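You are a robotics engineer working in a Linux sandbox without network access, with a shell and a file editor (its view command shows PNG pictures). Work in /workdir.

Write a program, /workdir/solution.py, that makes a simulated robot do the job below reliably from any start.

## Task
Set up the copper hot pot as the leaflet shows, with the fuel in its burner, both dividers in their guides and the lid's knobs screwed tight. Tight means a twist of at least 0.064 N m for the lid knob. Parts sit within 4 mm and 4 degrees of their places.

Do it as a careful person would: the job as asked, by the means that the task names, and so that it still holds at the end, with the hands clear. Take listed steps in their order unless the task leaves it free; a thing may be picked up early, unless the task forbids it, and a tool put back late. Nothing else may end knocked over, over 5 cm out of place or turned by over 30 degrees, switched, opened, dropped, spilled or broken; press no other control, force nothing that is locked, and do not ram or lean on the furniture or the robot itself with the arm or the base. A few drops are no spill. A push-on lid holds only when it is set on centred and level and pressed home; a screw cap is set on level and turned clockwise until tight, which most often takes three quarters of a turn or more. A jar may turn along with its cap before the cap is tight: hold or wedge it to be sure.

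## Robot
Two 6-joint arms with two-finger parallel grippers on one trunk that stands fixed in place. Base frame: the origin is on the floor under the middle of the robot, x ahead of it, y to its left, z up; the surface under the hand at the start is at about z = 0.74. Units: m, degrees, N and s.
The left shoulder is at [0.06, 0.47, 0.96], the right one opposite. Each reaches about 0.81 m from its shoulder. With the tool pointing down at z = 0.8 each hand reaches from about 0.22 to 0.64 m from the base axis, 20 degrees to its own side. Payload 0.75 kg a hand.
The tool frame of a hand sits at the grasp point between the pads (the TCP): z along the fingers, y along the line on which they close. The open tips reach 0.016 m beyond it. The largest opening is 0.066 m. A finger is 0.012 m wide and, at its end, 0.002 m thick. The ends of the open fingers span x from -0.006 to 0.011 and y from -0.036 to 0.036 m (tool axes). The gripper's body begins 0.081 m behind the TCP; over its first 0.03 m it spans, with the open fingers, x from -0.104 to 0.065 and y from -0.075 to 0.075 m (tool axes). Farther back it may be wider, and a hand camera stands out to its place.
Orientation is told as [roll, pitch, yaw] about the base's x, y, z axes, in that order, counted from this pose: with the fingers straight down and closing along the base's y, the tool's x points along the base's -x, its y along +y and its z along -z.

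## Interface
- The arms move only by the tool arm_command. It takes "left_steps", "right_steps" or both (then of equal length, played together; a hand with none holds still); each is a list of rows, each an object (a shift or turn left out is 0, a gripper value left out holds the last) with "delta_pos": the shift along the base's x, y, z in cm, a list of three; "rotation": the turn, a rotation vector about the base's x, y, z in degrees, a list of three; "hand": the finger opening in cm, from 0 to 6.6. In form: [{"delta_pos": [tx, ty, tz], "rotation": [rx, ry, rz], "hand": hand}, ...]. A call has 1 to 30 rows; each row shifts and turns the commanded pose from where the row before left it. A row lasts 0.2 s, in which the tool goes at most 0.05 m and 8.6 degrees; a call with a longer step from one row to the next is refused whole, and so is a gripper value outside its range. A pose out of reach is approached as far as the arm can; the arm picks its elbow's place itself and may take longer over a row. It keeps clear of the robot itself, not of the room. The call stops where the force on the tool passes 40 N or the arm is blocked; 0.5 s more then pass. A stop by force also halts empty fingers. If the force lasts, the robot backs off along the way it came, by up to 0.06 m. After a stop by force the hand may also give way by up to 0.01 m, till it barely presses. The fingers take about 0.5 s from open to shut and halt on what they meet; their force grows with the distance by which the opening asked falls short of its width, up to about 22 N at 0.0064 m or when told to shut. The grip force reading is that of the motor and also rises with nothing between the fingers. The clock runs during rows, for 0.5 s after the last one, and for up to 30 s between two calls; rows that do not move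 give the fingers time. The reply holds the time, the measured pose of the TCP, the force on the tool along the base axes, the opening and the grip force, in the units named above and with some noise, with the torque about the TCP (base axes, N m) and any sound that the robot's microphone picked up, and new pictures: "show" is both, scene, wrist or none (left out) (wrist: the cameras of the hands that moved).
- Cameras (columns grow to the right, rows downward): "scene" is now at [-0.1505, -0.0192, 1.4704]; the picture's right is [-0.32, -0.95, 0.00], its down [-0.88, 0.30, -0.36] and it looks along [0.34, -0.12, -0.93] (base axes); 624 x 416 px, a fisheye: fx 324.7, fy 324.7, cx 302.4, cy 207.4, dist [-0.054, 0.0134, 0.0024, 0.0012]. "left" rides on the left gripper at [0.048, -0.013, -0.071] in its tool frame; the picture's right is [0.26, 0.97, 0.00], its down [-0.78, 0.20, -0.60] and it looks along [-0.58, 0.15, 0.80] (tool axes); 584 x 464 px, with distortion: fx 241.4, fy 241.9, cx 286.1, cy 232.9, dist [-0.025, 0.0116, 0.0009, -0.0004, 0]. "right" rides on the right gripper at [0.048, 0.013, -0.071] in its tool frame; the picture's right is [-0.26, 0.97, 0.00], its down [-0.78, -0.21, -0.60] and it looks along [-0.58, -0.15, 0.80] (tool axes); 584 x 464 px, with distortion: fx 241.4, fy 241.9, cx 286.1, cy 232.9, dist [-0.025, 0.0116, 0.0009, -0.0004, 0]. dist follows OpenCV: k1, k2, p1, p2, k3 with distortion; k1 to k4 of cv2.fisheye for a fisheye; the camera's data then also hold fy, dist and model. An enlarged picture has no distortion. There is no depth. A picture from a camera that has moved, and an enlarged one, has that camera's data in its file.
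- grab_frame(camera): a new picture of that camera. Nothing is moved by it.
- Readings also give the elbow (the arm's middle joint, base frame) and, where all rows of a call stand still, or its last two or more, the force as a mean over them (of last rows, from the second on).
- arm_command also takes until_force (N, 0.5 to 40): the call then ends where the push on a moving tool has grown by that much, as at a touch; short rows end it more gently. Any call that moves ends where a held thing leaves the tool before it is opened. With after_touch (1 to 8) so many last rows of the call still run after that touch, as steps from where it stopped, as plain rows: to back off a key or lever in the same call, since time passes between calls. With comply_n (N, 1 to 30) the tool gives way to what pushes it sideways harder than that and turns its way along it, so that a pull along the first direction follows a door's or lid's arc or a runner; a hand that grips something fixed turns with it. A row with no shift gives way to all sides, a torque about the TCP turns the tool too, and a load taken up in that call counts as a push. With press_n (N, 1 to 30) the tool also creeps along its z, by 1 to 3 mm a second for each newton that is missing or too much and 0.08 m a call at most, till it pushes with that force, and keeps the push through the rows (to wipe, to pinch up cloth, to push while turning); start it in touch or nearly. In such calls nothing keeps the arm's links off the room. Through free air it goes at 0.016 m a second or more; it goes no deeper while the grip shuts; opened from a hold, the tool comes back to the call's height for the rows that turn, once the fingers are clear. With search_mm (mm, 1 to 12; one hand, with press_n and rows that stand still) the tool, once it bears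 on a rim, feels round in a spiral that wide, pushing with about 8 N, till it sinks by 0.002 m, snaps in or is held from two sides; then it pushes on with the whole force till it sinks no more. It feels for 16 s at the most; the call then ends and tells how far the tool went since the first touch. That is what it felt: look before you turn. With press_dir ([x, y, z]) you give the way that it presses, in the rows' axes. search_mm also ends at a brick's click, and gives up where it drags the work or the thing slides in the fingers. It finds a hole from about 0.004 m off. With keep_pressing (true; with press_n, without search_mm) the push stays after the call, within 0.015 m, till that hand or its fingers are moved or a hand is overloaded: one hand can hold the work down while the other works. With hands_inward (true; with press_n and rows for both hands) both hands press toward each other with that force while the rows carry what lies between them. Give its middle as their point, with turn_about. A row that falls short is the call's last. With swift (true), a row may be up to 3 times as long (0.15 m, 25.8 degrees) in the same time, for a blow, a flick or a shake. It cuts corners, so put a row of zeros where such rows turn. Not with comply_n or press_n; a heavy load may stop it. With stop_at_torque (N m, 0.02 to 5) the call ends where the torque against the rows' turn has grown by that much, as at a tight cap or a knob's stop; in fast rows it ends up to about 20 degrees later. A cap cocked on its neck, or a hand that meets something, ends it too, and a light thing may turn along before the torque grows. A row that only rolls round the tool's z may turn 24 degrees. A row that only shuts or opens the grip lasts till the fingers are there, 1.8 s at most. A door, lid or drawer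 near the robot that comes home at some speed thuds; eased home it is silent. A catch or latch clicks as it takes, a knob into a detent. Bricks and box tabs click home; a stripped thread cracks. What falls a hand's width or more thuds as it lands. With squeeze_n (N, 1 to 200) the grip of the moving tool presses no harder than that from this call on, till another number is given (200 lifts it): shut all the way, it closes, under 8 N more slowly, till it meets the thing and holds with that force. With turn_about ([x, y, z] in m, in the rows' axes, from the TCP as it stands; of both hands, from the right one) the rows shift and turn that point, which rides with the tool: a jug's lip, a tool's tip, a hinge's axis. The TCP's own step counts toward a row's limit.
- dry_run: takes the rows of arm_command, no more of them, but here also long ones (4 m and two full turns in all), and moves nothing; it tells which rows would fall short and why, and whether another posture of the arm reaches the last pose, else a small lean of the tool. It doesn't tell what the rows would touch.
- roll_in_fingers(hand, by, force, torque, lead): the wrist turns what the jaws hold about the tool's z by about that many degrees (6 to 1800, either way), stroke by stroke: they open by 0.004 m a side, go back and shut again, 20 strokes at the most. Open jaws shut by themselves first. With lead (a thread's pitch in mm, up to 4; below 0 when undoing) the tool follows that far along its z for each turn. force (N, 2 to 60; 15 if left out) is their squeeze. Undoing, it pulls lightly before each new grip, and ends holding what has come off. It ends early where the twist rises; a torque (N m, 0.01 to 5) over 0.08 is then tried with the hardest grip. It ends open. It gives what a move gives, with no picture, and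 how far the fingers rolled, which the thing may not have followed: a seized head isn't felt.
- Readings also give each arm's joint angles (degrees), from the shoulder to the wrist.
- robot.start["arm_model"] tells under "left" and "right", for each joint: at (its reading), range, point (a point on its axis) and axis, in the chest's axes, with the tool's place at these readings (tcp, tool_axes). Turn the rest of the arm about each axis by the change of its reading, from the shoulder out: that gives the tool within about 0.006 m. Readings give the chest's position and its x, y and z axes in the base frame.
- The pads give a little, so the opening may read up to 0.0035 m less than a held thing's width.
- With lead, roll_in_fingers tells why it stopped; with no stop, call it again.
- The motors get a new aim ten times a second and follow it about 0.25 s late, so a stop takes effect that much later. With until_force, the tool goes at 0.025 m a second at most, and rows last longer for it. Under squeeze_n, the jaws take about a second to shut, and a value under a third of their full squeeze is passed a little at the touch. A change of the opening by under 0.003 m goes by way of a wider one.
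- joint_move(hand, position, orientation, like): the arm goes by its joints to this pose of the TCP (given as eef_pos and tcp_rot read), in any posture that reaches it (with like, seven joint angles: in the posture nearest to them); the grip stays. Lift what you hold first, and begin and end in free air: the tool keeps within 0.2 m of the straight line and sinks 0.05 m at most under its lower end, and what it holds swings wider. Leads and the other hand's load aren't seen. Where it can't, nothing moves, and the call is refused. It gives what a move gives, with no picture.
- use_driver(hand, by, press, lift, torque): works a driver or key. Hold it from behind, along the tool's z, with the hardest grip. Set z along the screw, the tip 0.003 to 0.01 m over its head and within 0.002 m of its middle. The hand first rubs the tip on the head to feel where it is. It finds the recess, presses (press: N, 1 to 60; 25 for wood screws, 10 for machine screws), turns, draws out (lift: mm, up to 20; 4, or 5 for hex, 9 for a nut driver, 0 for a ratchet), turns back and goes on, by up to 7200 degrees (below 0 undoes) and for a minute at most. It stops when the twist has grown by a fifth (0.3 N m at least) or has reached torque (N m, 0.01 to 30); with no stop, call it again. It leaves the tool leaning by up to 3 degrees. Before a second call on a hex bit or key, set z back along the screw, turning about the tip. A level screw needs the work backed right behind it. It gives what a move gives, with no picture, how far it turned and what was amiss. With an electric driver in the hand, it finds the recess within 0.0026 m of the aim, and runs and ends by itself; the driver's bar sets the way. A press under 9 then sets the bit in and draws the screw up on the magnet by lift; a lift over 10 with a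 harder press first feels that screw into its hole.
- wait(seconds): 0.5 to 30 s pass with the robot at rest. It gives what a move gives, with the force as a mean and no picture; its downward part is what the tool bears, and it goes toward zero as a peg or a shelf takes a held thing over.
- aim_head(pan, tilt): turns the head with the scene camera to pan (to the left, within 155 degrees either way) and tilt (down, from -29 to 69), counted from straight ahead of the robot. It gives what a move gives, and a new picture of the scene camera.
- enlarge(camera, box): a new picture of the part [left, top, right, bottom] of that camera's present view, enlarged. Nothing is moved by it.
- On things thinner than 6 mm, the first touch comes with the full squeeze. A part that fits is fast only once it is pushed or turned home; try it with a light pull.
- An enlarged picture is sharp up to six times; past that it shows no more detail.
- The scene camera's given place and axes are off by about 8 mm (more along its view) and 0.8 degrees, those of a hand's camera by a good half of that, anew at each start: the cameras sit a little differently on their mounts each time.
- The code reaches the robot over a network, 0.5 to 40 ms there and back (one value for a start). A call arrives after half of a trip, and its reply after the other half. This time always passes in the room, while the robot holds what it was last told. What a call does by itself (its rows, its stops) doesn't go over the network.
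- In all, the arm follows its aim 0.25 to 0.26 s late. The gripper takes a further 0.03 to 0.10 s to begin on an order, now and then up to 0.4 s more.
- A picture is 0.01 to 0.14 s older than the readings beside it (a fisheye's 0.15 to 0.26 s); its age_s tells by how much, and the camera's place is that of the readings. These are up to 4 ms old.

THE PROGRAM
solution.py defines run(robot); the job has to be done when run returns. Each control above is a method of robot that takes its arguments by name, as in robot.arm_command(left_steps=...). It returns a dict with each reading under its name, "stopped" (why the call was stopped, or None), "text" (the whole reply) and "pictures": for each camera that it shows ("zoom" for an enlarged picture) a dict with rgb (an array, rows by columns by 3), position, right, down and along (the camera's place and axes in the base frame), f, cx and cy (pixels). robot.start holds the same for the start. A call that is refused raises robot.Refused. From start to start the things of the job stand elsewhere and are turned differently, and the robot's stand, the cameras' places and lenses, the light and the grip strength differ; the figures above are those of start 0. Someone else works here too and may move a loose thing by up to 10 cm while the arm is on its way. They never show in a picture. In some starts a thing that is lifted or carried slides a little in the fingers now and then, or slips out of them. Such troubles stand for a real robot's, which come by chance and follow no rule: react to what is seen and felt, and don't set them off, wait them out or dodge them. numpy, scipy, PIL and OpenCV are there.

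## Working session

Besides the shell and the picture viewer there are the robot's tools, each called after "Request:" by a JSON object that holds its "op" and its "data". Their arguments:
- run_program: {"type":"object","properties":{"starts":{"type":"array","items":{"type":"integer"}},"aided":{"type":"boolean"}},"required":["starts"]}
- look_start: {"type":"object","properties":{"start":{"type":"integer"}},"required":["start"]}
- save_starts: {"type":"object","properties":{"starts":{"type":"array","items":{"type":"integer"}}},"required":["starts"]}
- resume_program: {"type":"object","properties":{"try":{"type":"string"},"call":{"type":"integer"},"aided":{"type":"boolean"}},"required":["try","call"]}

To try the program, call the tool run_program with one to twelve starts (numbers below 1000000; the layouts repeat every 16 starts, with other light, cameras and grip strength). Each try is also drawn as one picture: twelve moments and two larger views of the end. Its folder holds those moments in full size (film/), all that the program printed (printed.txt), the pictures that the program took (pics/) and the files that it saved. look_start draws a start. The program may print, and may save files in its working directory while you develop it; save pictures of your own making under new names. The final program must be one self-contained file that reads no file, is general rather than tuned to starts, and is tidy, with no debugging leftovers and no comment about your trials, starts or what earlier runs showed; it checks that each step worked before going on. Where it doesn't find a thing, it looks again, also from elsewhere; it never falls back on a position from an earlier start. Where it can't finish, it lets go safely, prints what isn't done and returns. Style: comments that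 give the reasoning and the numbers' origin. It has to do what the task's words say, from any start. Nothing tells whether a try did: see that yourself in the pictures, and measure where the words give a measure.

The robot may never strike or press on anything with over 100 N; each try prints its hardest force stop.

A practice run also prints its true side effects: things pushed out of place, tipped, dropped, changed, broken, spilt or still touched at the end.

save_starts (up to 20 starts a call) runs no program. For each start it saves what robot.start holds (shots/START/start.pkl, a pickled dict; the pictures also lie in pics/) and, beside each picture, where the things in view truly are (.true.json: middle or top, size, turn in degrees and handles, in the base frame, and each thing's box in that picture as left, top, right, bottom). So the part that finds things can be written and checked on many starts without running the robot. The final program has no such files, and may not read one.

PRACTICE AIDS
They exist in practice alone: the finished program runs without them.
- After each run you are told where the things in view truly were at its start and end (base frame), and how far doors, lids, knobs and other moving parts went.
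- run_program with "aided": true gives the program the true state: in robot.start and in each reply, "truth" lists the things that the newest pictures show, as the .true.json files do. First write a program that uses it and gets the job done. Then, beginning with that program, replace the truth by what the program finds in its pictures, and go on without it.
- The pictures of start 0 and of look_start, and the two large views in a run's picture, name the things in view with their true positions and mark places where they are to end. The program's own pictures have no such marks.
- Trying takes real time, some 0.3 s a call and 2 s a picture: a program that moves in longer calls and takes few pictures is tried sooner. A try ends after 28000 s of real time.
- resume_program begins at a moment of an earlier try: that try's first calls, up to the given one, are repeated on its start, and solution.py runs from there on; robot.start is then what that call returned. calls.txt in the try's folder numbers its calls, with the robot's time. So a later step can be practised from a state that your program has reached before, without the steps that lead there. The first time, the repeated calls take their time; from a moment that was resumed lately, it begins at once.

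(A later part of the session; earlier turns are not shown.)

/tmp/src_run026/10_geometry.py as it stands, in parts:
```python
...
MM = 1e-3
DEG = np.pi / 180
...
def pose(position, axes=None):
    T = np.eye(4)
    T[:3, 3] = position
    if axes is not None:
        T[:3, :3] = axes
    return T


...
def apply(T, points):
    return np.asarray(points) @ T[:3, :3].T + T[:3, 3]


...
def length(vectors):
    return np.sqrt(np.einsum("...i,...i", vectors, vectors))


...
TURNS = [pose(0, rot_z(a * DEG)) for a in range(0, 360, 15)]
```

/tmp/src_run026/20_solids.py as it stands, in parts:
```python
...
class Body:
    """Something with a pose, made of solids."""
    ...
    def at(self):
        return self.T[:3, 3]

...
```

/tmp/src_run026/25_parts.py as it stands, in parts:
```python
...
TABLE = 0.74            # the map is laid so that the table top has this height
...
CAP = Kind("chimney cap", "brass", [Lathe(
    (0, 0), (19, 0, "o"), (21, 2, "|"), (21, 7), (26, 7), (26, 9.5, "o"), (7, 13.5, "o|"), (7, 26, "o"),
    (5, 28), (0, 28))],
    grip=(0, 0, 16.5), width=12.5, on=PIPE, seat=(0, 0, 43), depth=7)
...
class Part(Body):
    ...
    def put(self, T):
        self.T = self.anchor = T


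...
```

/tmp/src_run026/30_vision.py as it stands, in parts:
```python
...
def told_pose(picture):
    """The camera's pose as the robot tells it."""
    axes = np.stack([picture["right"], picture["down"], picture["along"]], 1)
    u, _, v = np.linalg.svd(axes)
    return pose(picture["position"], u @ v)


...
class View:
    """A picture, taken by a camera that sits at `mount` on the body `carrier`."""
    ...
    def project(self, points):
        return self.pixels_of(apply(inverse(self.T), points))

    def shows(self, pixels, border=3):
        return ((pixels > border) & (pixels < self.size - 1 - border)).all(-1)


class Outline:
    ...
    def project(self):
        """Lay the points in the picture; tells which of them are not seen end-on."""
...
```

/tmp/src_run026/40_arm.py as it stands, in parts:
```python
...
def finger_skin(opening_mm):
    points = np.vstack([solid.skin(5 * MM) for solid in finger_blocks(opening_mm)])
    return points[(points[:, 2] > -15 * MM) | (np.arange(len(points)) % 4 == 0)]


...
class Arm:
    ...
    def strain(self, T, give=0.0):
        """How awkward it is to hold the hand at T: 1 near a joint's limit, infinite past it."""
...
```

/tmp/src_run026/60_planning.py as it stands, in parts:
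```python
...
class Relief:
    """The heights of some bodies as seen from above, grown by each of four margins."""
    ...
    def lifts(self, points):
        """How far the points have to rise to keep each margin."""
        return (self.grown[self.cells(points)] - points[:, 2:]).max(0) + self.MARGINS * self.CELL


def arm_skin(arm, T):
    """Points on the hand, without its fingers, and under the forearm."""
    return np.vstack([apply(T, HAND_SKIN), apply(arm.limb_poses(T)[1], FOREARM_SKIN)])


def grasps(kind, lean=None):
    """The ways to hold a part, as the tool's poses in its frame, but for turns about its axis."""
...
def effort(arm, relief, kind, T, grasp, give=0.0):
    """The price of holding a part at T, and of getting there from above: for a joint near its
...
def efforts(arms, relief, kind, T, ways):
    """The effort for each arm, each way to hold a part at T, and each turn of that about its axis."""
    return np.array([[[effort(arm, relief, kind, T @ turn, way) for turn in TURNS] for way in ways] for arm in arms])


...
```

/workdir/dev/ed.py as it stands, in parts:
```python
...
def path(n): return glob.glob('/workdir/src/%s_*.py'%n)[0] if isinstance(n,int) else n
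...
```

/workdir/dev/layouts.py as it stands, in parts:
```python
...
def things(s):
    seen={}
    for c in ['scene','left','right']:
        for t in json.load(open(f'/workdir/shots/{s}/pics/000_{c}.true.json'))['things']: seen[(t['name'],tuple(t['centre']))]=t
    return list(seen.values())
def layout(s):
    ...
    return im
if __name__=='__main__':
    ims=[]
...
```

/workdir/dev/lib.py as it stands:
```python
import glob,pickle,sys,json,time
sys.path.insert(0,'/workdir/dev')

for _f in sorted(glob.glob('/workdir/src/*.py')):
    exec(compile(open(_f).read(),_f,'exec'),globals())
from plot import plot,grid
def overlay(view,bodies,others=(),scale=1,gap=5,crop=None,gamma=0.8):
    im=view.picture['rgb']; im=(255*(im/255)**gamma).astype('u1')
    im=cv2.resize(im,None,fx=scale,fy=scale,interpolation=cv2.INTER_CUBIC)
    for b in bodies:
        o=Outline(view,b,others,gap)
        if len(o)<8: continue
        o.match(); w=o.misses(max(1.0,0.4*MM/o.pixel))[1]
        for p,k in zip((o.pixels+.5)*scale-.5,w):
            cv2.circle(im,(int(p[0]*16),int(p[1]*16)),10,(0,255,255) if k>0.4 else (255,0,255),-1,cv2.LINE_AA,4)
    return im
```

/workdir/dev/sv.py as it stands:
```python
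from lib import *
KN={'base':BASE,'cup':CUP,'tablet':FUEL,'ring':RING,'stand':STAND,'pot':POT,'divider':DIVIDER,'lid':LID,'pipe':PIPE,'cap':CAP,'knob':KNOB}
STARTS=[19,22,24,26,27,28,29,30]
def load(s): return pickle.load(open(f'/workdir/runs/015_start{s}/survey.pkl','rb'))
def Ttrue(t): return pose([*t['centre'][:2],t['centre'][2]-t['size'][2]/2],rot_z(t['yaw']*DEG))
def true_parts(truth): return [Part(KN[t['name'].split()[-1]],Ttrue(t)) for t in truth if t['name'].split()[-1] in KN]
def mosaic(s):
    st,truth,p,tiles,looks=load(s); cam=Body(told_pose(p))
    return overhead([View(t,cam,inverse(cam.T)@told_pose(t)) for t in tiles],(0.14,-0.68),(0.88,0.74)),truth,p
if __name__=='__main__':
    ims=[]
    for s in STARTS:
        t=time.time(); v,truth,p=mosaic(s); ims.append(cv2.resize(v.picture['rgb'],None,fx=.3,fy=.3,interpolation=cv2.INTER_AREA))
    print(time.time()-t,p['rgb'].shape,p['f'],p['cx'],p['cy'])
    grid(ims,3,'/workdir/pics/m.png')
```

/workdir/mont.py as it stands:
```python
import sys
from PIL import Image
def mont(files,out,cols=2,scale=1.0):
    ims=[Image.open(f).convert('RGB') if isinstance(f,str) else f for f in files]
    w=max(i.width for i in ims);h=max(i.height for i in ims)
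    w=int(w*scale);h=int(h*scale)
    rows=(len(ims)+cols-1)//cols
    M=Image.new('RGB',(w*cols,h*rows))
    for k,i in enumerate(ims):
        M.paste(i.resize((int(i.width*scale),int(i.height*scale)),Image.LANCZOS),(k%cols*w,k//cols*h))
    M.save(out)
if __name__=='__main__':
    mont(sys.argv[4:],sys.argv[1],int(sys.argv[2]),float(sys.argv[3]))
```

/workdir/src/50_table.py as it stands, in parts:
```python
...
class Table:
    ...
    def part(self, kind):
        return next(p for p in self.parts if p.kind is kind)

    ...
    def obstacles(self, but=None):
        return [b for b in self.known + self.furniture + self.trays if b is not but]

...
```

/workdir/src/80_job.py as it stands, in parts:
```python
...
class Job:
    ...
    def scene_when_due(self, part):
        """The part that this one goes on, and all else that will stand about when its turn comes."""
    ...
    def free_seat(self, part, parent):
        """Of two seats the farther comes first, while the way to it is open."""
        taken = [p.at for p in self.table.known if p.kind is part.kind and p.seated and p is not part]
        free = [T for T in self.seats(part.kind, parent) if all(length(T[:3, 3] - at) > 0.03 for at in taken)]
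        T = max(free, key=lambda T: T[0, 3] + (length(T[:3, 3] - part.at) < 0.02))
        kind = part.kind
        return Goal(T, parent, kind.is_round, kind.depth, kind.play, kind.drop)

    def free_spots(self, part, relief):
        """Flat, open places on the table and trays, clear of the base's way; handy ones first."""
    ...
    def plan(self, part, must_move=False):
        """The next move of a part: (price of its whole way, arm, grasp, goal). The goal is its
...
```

```bash
cd /workdir/dev; cat layouts.py; cat > x_a.py <<'E'
from layouts import *
def desc(T): return '%d/%d'%(round(np.arctan2(-T[0,1],T[1,1])/DEG),round(np.arcsin(-T[2,0])/DEG))
def built(n,site,upto):
    T=layout(n); J=Job(T,None); J.base.put(pose([*site,TABLE])); J.base.seated=True; J.site=J.base.at
    for p in T.parts[1:upto]: p.put(J.free_seat(p,T.part(p.kind.on)).T); p.seated=p.tight=True
    return T,J
def show(J,p):
    now=Relief(J.table.obstacles(but=p)); pk=efforts(J.arms,now,p.kind,p.T,grasps(p.kind)); print(np.round(pk.min(2),1))
    try: m=J.plan(p); print(m[0],m[1].side,desc(p.T@m[2]),m[3].T[:3,3])
    except Trouble as e: print(e)
    print([np.round(g.T[:2,3],2).tolist() for g in itertools.islice(J.free_spots(p,now),40)])
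if __name__=='__main__':
    T,J=built(11,(.375,.104),4); show(J,T.part(CAP))
    T,J=built(13,(.371,.086),10); T.parts[10].put(pose([.525,-.193,.745])); show(J,T.parts[10])
    T,J=built(14,(.35,.067),10); T.parts[10].put(pose([.52,.123,.74])); show(J,T.parts[10])
E
python x_a.py; cd ..; python mont.py /tmp/a.png 3 0.8 runs/027_start203/film/11_*.png runs/027_start205/film/11_*.png runs/027_start206/film/11_*.png
```

```text
from sv import *
class Fake:
    def aim_head(s,**k): pass
    def grab_frame(s,camera): return {'pictures':{camera:s.start['pictures']['scene']}}
_arms=None
def things(s):
    seen={}
    for c in ['scene','left','right']:
        for t in json.load(open(f'/workdir/shots/{s}/pics/000_{c}.true.json'))['things']: seen[(t['name'],tuple(t['centre']))]=t
    return list(seen.values())
def layout(s):
    global _arms
    r=Fake(); r.start=pickle.load(open(f'/workdir/shots/0/start.pkl','rb'))
    _arms=_arms or [Arm(r,h) for h in ('left','right')]
    T=Table(r,_arms); th=things(s); B=true_parts(th)
    for p in T.parts:
        b=next((b for b in B if b.kind is p.kind),None)
        if b: B.remove(b); p.T=p.anchor=b.T; p.lost=False
    mk=lambda k,t:Part(k,pose([*t['centre'][:2],TABLE],rot_z((t['yaw']+90)*DEG)))
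    T.trays=[mk(TRAY,t) for t in th if 'tray' in t['name']]
    if s==9: T.trays.append(Part(TRAY,pose([0.464,0.37,TABLE],rot_z(-2*DEG))))
    D=[p for p in T.known if p.kind is DIVIDER]
    T.furniture=[PLATE,Part(RACK,pose((D[0].at+D[1].at)/2,rot_z(yaw_of(D[0].T)+np.pi/2)))]
    rt=min(T.trays,key=lambda t:t.at[1])
    T.furniture.append(Part(LEAFLET,pose([{6:.868,8:.81,3:.778,10:.786,11:.85,13:.82}.get(s,.80),.06,TABLE])))
    e={6:.273,11:.281,13:.278}.get(s,.23); y=rt.at[1]+.28
    T.edge=np.array([[e,y-.6],[e,y+.6],[1,y+.6],[1,y-.6]],np.float32)[:,None]
    return T
def draw(T,extra=(),lines=()):
    im=np.full((260,440,3),255,'u1'); f=lambda P:np.c_[(0.72-P[:,1])*320,(0.92-P[:,0])*320].astype(int)
    C={'green':(170,220,180),'brass':(200,170,0),'copper':(210,110,50),'steel':(130,130,150),'pink':(255,120,180),'black':(0,0,0),'wood':(220,180,120),'paper':(230,230,230)}
    cv2.polylines(im,[f(T.edge[:,0])],True,(0,0,0))
    for b in T.trays+T.furniture+T.known:
        P=f(apply(b.T,b.kind.fine_skin)); P=P[(P>=0).all(1)&(P<[440,260]).all(1)]; im[P[:,1],P[:,0]]=C[b.kind.colour]
    for c,r in extra: cv2.circle(im,tuple(f(np.array([c]))[0].tolist()),int(r*320),(255,0,0))
    for l in lines: cv2.polylines(im,[f(np.array(l))],False,(0,0,255))
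    return im
if __name__=='__main__':
    ims=[]
    for s in range(16):
        T=layout(s); J=Job(T,None); t=time.time(); site=J.choose_site()
        print(s,[p.kind.name for p in T.parts if p.lost],site[:2].round(3),'drag %.0f'%(length(site-J.base.at)/MM),[round(length((site-a.shoulder)[:2]),3).item() for a in T.arms],[p.kind.name for p in J.in_the_way(site)],'%.1fs'%(time.time()-t))
        ims.append(draw(T,[(site,.08),(site,.155)])); cv2.putText(ims[-1],str(s),(5,20),0,.7,(0,0,0))
    grid(ims,4,'/workdir/pics/l.png')
[[inf inf inf inf inf inf inf inf inf]
 [inf inf inf inf inf 4.7 inf inf inf]]
7.130176369931109 right 21/50 [0.375  0.104  0.9545]
[[0.45, -0.19], [0.41, -0.15], [0.47, -0.25], [0.47, -0.13], [0.41, -0.23], [0.51, -0.33], [0.45, -0.07], [0.51, 0.23], [0.51, -0.09], [0.51, 0.31], [0.53, -0.39], [0.47, -0.37], [0.55, 0.19], [0.57, -0.33], [0.57, -0.07], [0.53, 0.37], [0.45, 0.23], [0.51, -0.03], [0.55, 0.13], [0.55, 0.07], [0.57, 0.31], [0.49, 0.41], [0.61, -0.03], [0.59, 0.23], [0.49, 0.17], [0.59, -0.39], [0.61, 0.15], [0.61, 0.09], [0.39, 0.23], [0.63, -0.33], [0.59, 0.37], [0.43, 0.49], [0.63, 0.31], [0.65, 0.19], [0.65, -0.39], [0.67, 0.13], [0.67, 0.07], [0.63, 0.41], [0.69, -0.33], [0.69, 0.23]]
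[[inf inf inf inf inf inf inf inf inf]
 [0.  0.1 0.4 1.2 2.1 3.3 5.1 0.1 0.4]]
1.1632653061224496 right 0/10 [0.32821048 0.04879856 0.873     ]
[[0.47, -0.23], [0.43, -0.19], [0.49, -0.29], [0.51, -0.19], [0.43, -0.27], [0.53, -0.25], [0.39, -0.23], [0.47, -0.15], [0.45, -0.33], [0.51, -0.35], [0.39, -0.31], [0.55, -0.31], [0.47, -0.39], [0.35, -0.09], [0.41, -0.09], [0.57, -0.21], [0.53, -0.43], [0.55, -0.15], [0.57, -0.37], [0.47, -0.45], [0.59, -0.27], [0.41, -0.45], [0.53, -0.49], [0.47, -0.07], [0.47, -0.51], [0.61, -0.33], [0.41, -0.51], [0.59, -0.43], [0.61, -0.17], [0.63, -0.23], [0.35, -0.45], [0.53, -0.07], [0.59, -0.49], [0.35, -0.51], [0.47, 0.23], [0.49, 0.29], [0.65, -0.43], [0.33, -0.03], [0.59, -0.07], [0.53, 0.21]]
[[0.5 0.1 0.4 1.1 2.1 3.4 6.8 0.4 0.6]
 [inf inf inf inf inf inf inf inf inf]]
0.4745324756005535 left -105/0 [0.29375471 0.07416638 0.873     ]
[[0.47, 0.23], [0.49, 0.17], [0.41, 0.25], [0.49, 0.29], [0.53, 0.23], [0.43, 0.31], [0.53, 0.13], [0.51, 0.35], [0.55, 0.29], [0.37, 0.33], [0.45, 0.37], [0.37, -0.11], [0.53, 0.41], [0.57, 0.17], [0.41, -0.15], [0.39, 0.39], [0.43, 0.15], [0.47, 0.43], [0.57, 0.35], [0.45, -0.19], [0.53, 0.07], [0.59, 0.23], [0.35, -0.17], [0.27, -0.09], [0.47, 0.11], [0.43, -0.09], [0.41, 0.45], [0.53, 0.47], [0.39, -0.21], [0.47, -0.13], [0.27, -0.15], [0.47, -0.25], [0.31, 0.33], [0.59, 0.11], [0.51, 0.53], [0.41, -0.27], [0.49, -0.07], [0.51, -0.21], [0.45, 0.53], [0.27, -0.21]]
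```

View /tmp/a.png

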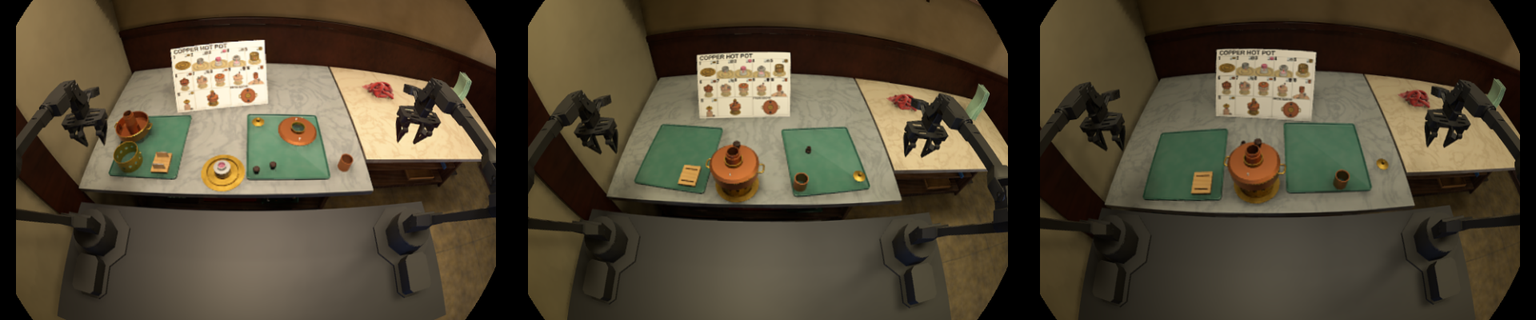

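```bash
cd /workdir/dev; cat > x_b.py <<'E'
from x_a import *
T,J=built(11,(.375,.104),4); p=T.part(CAP); print(p.at,[ (b.kind.name,b.at.round(2)) for b in T.furniture+T.trays])
for name,relief in (('now',Relief(T.obstacles(but=p))),('later',J.scene_when_due(p)[1])):
  for arm in T.arms:
    for w in grasps(CAP)[3:7]:
        o=[]
        for turn in TURNS:
            tool=p.T@turn@w; s=arm.strain(tool)
            if s<np.inf: o.append('%s s%.1f f%.0f b%.0f e%.1f'%(desc(tool),s,relief.lifts(apply(tool,finger_skin(25)))[0]/MM,relief.lifts(arm_skin(arm,tool))[0]/MM,effort(arm,relief,CAP,p.T@turn,w)))
        print(name,arm.side,o)
E
python x_b.py; cd ..; tail -3 runs/027_start205/calls.txt | cut -c1-200; for s in 205 206; do ls runs/027_start$s/pics/*.png | sed 's/.*\///;s/.png//' | tail -150 | sed 's/[0-9]*_zoom/z/' | tr '\n' ' '; echo; done
```

```text
[ 0.624 -0.029  0.745] [('front of the plate that the arms stand on', array([0.18, 0.  , 0.8 ])), ('divider rack', array([0.41, 0.35, 0.74])), ('leaflet', array([0.85, 0.06, 0.74])), ('tray', array([ 0.51, -0.14,  0.74])), ('tray', array([0.51, 0.42, 0.74]))]
now left []
now left []
now left []
now left []
now right []
now right []
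now right ['21/50 s1.7 f-16 b-28 e4.7', '51/50 s1.8 f-16 b-12 e5.1']
now right []
later left []
later left []
later left []
later left []
later right []
later right []
later right ['21/50 s1.7 f-16 b-28 e4.7', '51/50 s1.8 f-16 b-28 e4.8']
later right []
711 1136.9 s enlarge
712 1137.2 s grab_frame
713 1143.2 s arm_command
348_scene 350_left 352_left 354_left 359_left 367_scene z z z z z z z z z z 379_left z 382_left 384_left 386_left 393_left 396_left z 399_left z 403_left z 409_left z 411_scene 413_left 415_left 418_left 423_left 425_left z 428_left z 432_left z 440_left z 442_scene 445_left 447_left 451_left 459_left 463_left z 466_left z 469_left z 477_left z 479_scene 482_right 484_right 487_right 494_right 497_right z 501_right z 505_right z 508_right z 514_right z 517_right z 521_right z 528_right z 530_scene 532_right 534_right 539_right 542_right 545_right z 548_right z 552_right z 559_right z 561_scene 565_left 567_left 569_left 577_left 579_left z 582_left z 592_left z 596_left z 602_left z 604_scene 606_left 608_left 611_left 693_left z 695_scene 698_right z 702_right z 704_scene z z z z z z z z z z 717_right z 721_right z 723_scene 726_right z 728_scene 731_right z 733_scene 736_right z 738_scene 741_right z 743_scene 746_right z 748_scene 751_right z 753_scene 
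z 430_right z 432_scene 434_right 436_right 440_right 445_right 448_right z 451_right z 456_right z 462_right z 464_scene 468_left 470_left 473_left 479_left 482_left z 485_left z 494_left z 498_left z 504_left z 506_scene 508_left 510_left 512_left 597_left z 599_scene 601_left z 605_left z 607_scene z z z z z z z z z z 620_left z 624_left z 626_scene 629_left z 631_scene z z z z z z z z z z 644_left z 648_left z 650_scene z z z z z z z z z z 663_left z 666_left z 669_left z 673_left z 676_left z 679_left z 683_scene z z z z z z z z z z 694_scene z z z z z z z z z z 705_scene z z z z z z z z z z 717_left z 720_left z 723_left z 726_left z 729_left z 732_left z 735_left z 739_left z 743_left z 745_scene 
```

```bash
cd /workdir/dev; cat > x_b.py <<'E'
from x_a import *
st=pickle.load(open('/workdir/shots/0/start.pkl','rb')); print(st['arm_model']['right']['range'],st['arm_model']['right']['at'])
for s in sorted(int(d.split('/')[-1]) for d in glob.glob('/workdir/shots/*')):
    o=[]
    for t in things(s):
        if 'tray' in t['name'] or 'leaflet' in t['name']: continue
        r=min(np.hypot(t['centre'][0]-.06,t['centre'][1]-y) for y in (.47,-.47))
        if r>.64: o.append('%s %.3f'%(t['name'].split()[-1],r))
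    if o: print(s,s%16,o,end='; ')
E
python x_b.py; cd ../runs; python ../mont.py /tmp/a.png 4 0.62 027_start205/pics/{717_right,718_zoom,721_right,722_zoom}.png 027_start206/pics/{620_left,621_zoom,624_left,625_zoom}.png
```

```text
[[-175.0, 175.0], [-104.0, 70.0], [0.0, 0.0], [2.0, 178.0], [-175.0, 175.0], [-105.0, 126.0], [-175.0, 175.0]] [17.88, 5.87, 0.0, 97.72, 0.03, 77.1, 17.76]
0 0 ['knob 0.663']; 2 2 ['cup 0.645']; 3 3 ['knob 0.698']; 4 4 ['knob 0.676']; 6 6 ['base 0.690', 'cup 0.680']; 7 7 ['knob 0.659']; 8 8 ['knob 0.645']; 10 10 ['knob 0.657']; 11 11 ['cap 0.716']; 14 14 ['knob 0.655']; 43 11 ['cap 0.716']; 102 6 ['base 0.690', 'cup 0.680']; 103 7 ['knob 0.659']; 104 8 ['knob 0.645']; 106 10 ['knob 0.657']; 107 11 ['cap 0.716']; 110 14 ['knob 0.655']; 112 0 ['knob 0.663']; 114 2 ['cup 0.645']; 115 3 ['knob 0.698']; 116 4 ['knob 0.676']; 118 6 ['base 0.690', 'cup 0.680']; 119 7 ['knob 0.659']; 
```

View /tmp/a.png

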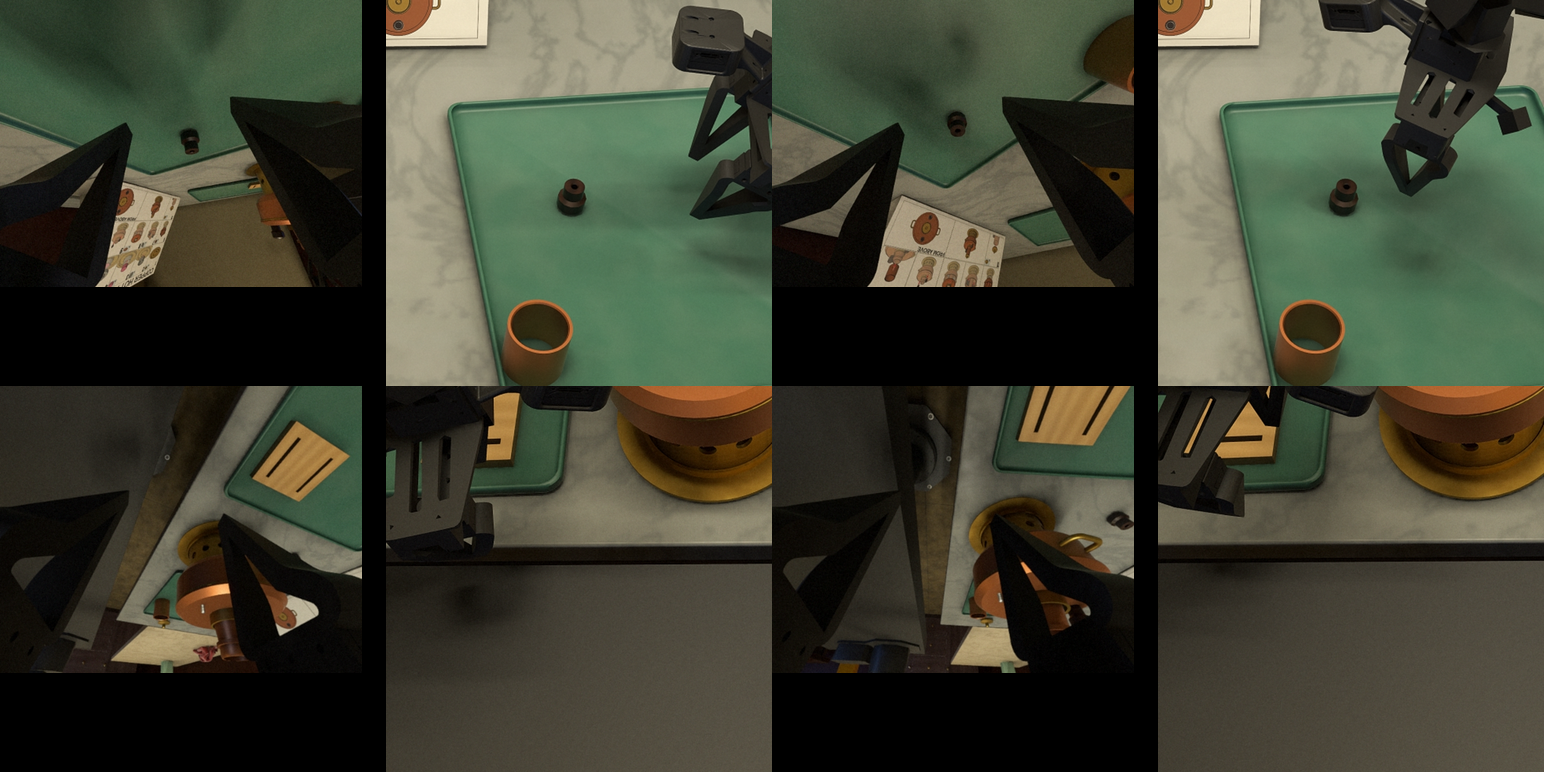

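```bash
cd /workdir/dev; cat > x_b.py <<'E'
from lib import *
from PIL import Image
d='/workdir/runs/027_start205/pics/'; ims=[]
for f in sorted(glob.glob(d+'*.png')):
    n=int(os.path.basename(f)[:3]) if 0 else int(f.split('/')[-1][:3])
    if not (n<14 or n in(695,698,699,702,703)): continue
    p=dict(json.load(open(f[:-3]+'json')),rgb=np.array(Image.open(f).convert('RGB')))
    if 'position' not in p: continue
    v=View(p,Body(told_pose(p)),np.eye(4)); P=np.array([.565,-.16,.758]); c=v.project(P)
    if not v.shows(c,20) or 'left' in f: continue
    r=.085/length(P-v.T[:3,3])*v.focal[0]
    im=cv2.warpAffine(p['rgb'],np.array([[1,0,r-c[0]],[0,1,r-c[1]]])*250/(2*r),(250,250),flags=cv2.INTER_CUBIC); cv2.putText(im,str(n),(5,20),0,.6,(255,255,255)); ims.append(im)
Image.fromarray(np.hstack(ims[-6:])).save('/tmp/a.png')
E
python x_b.py
```

```text
(no output)
```

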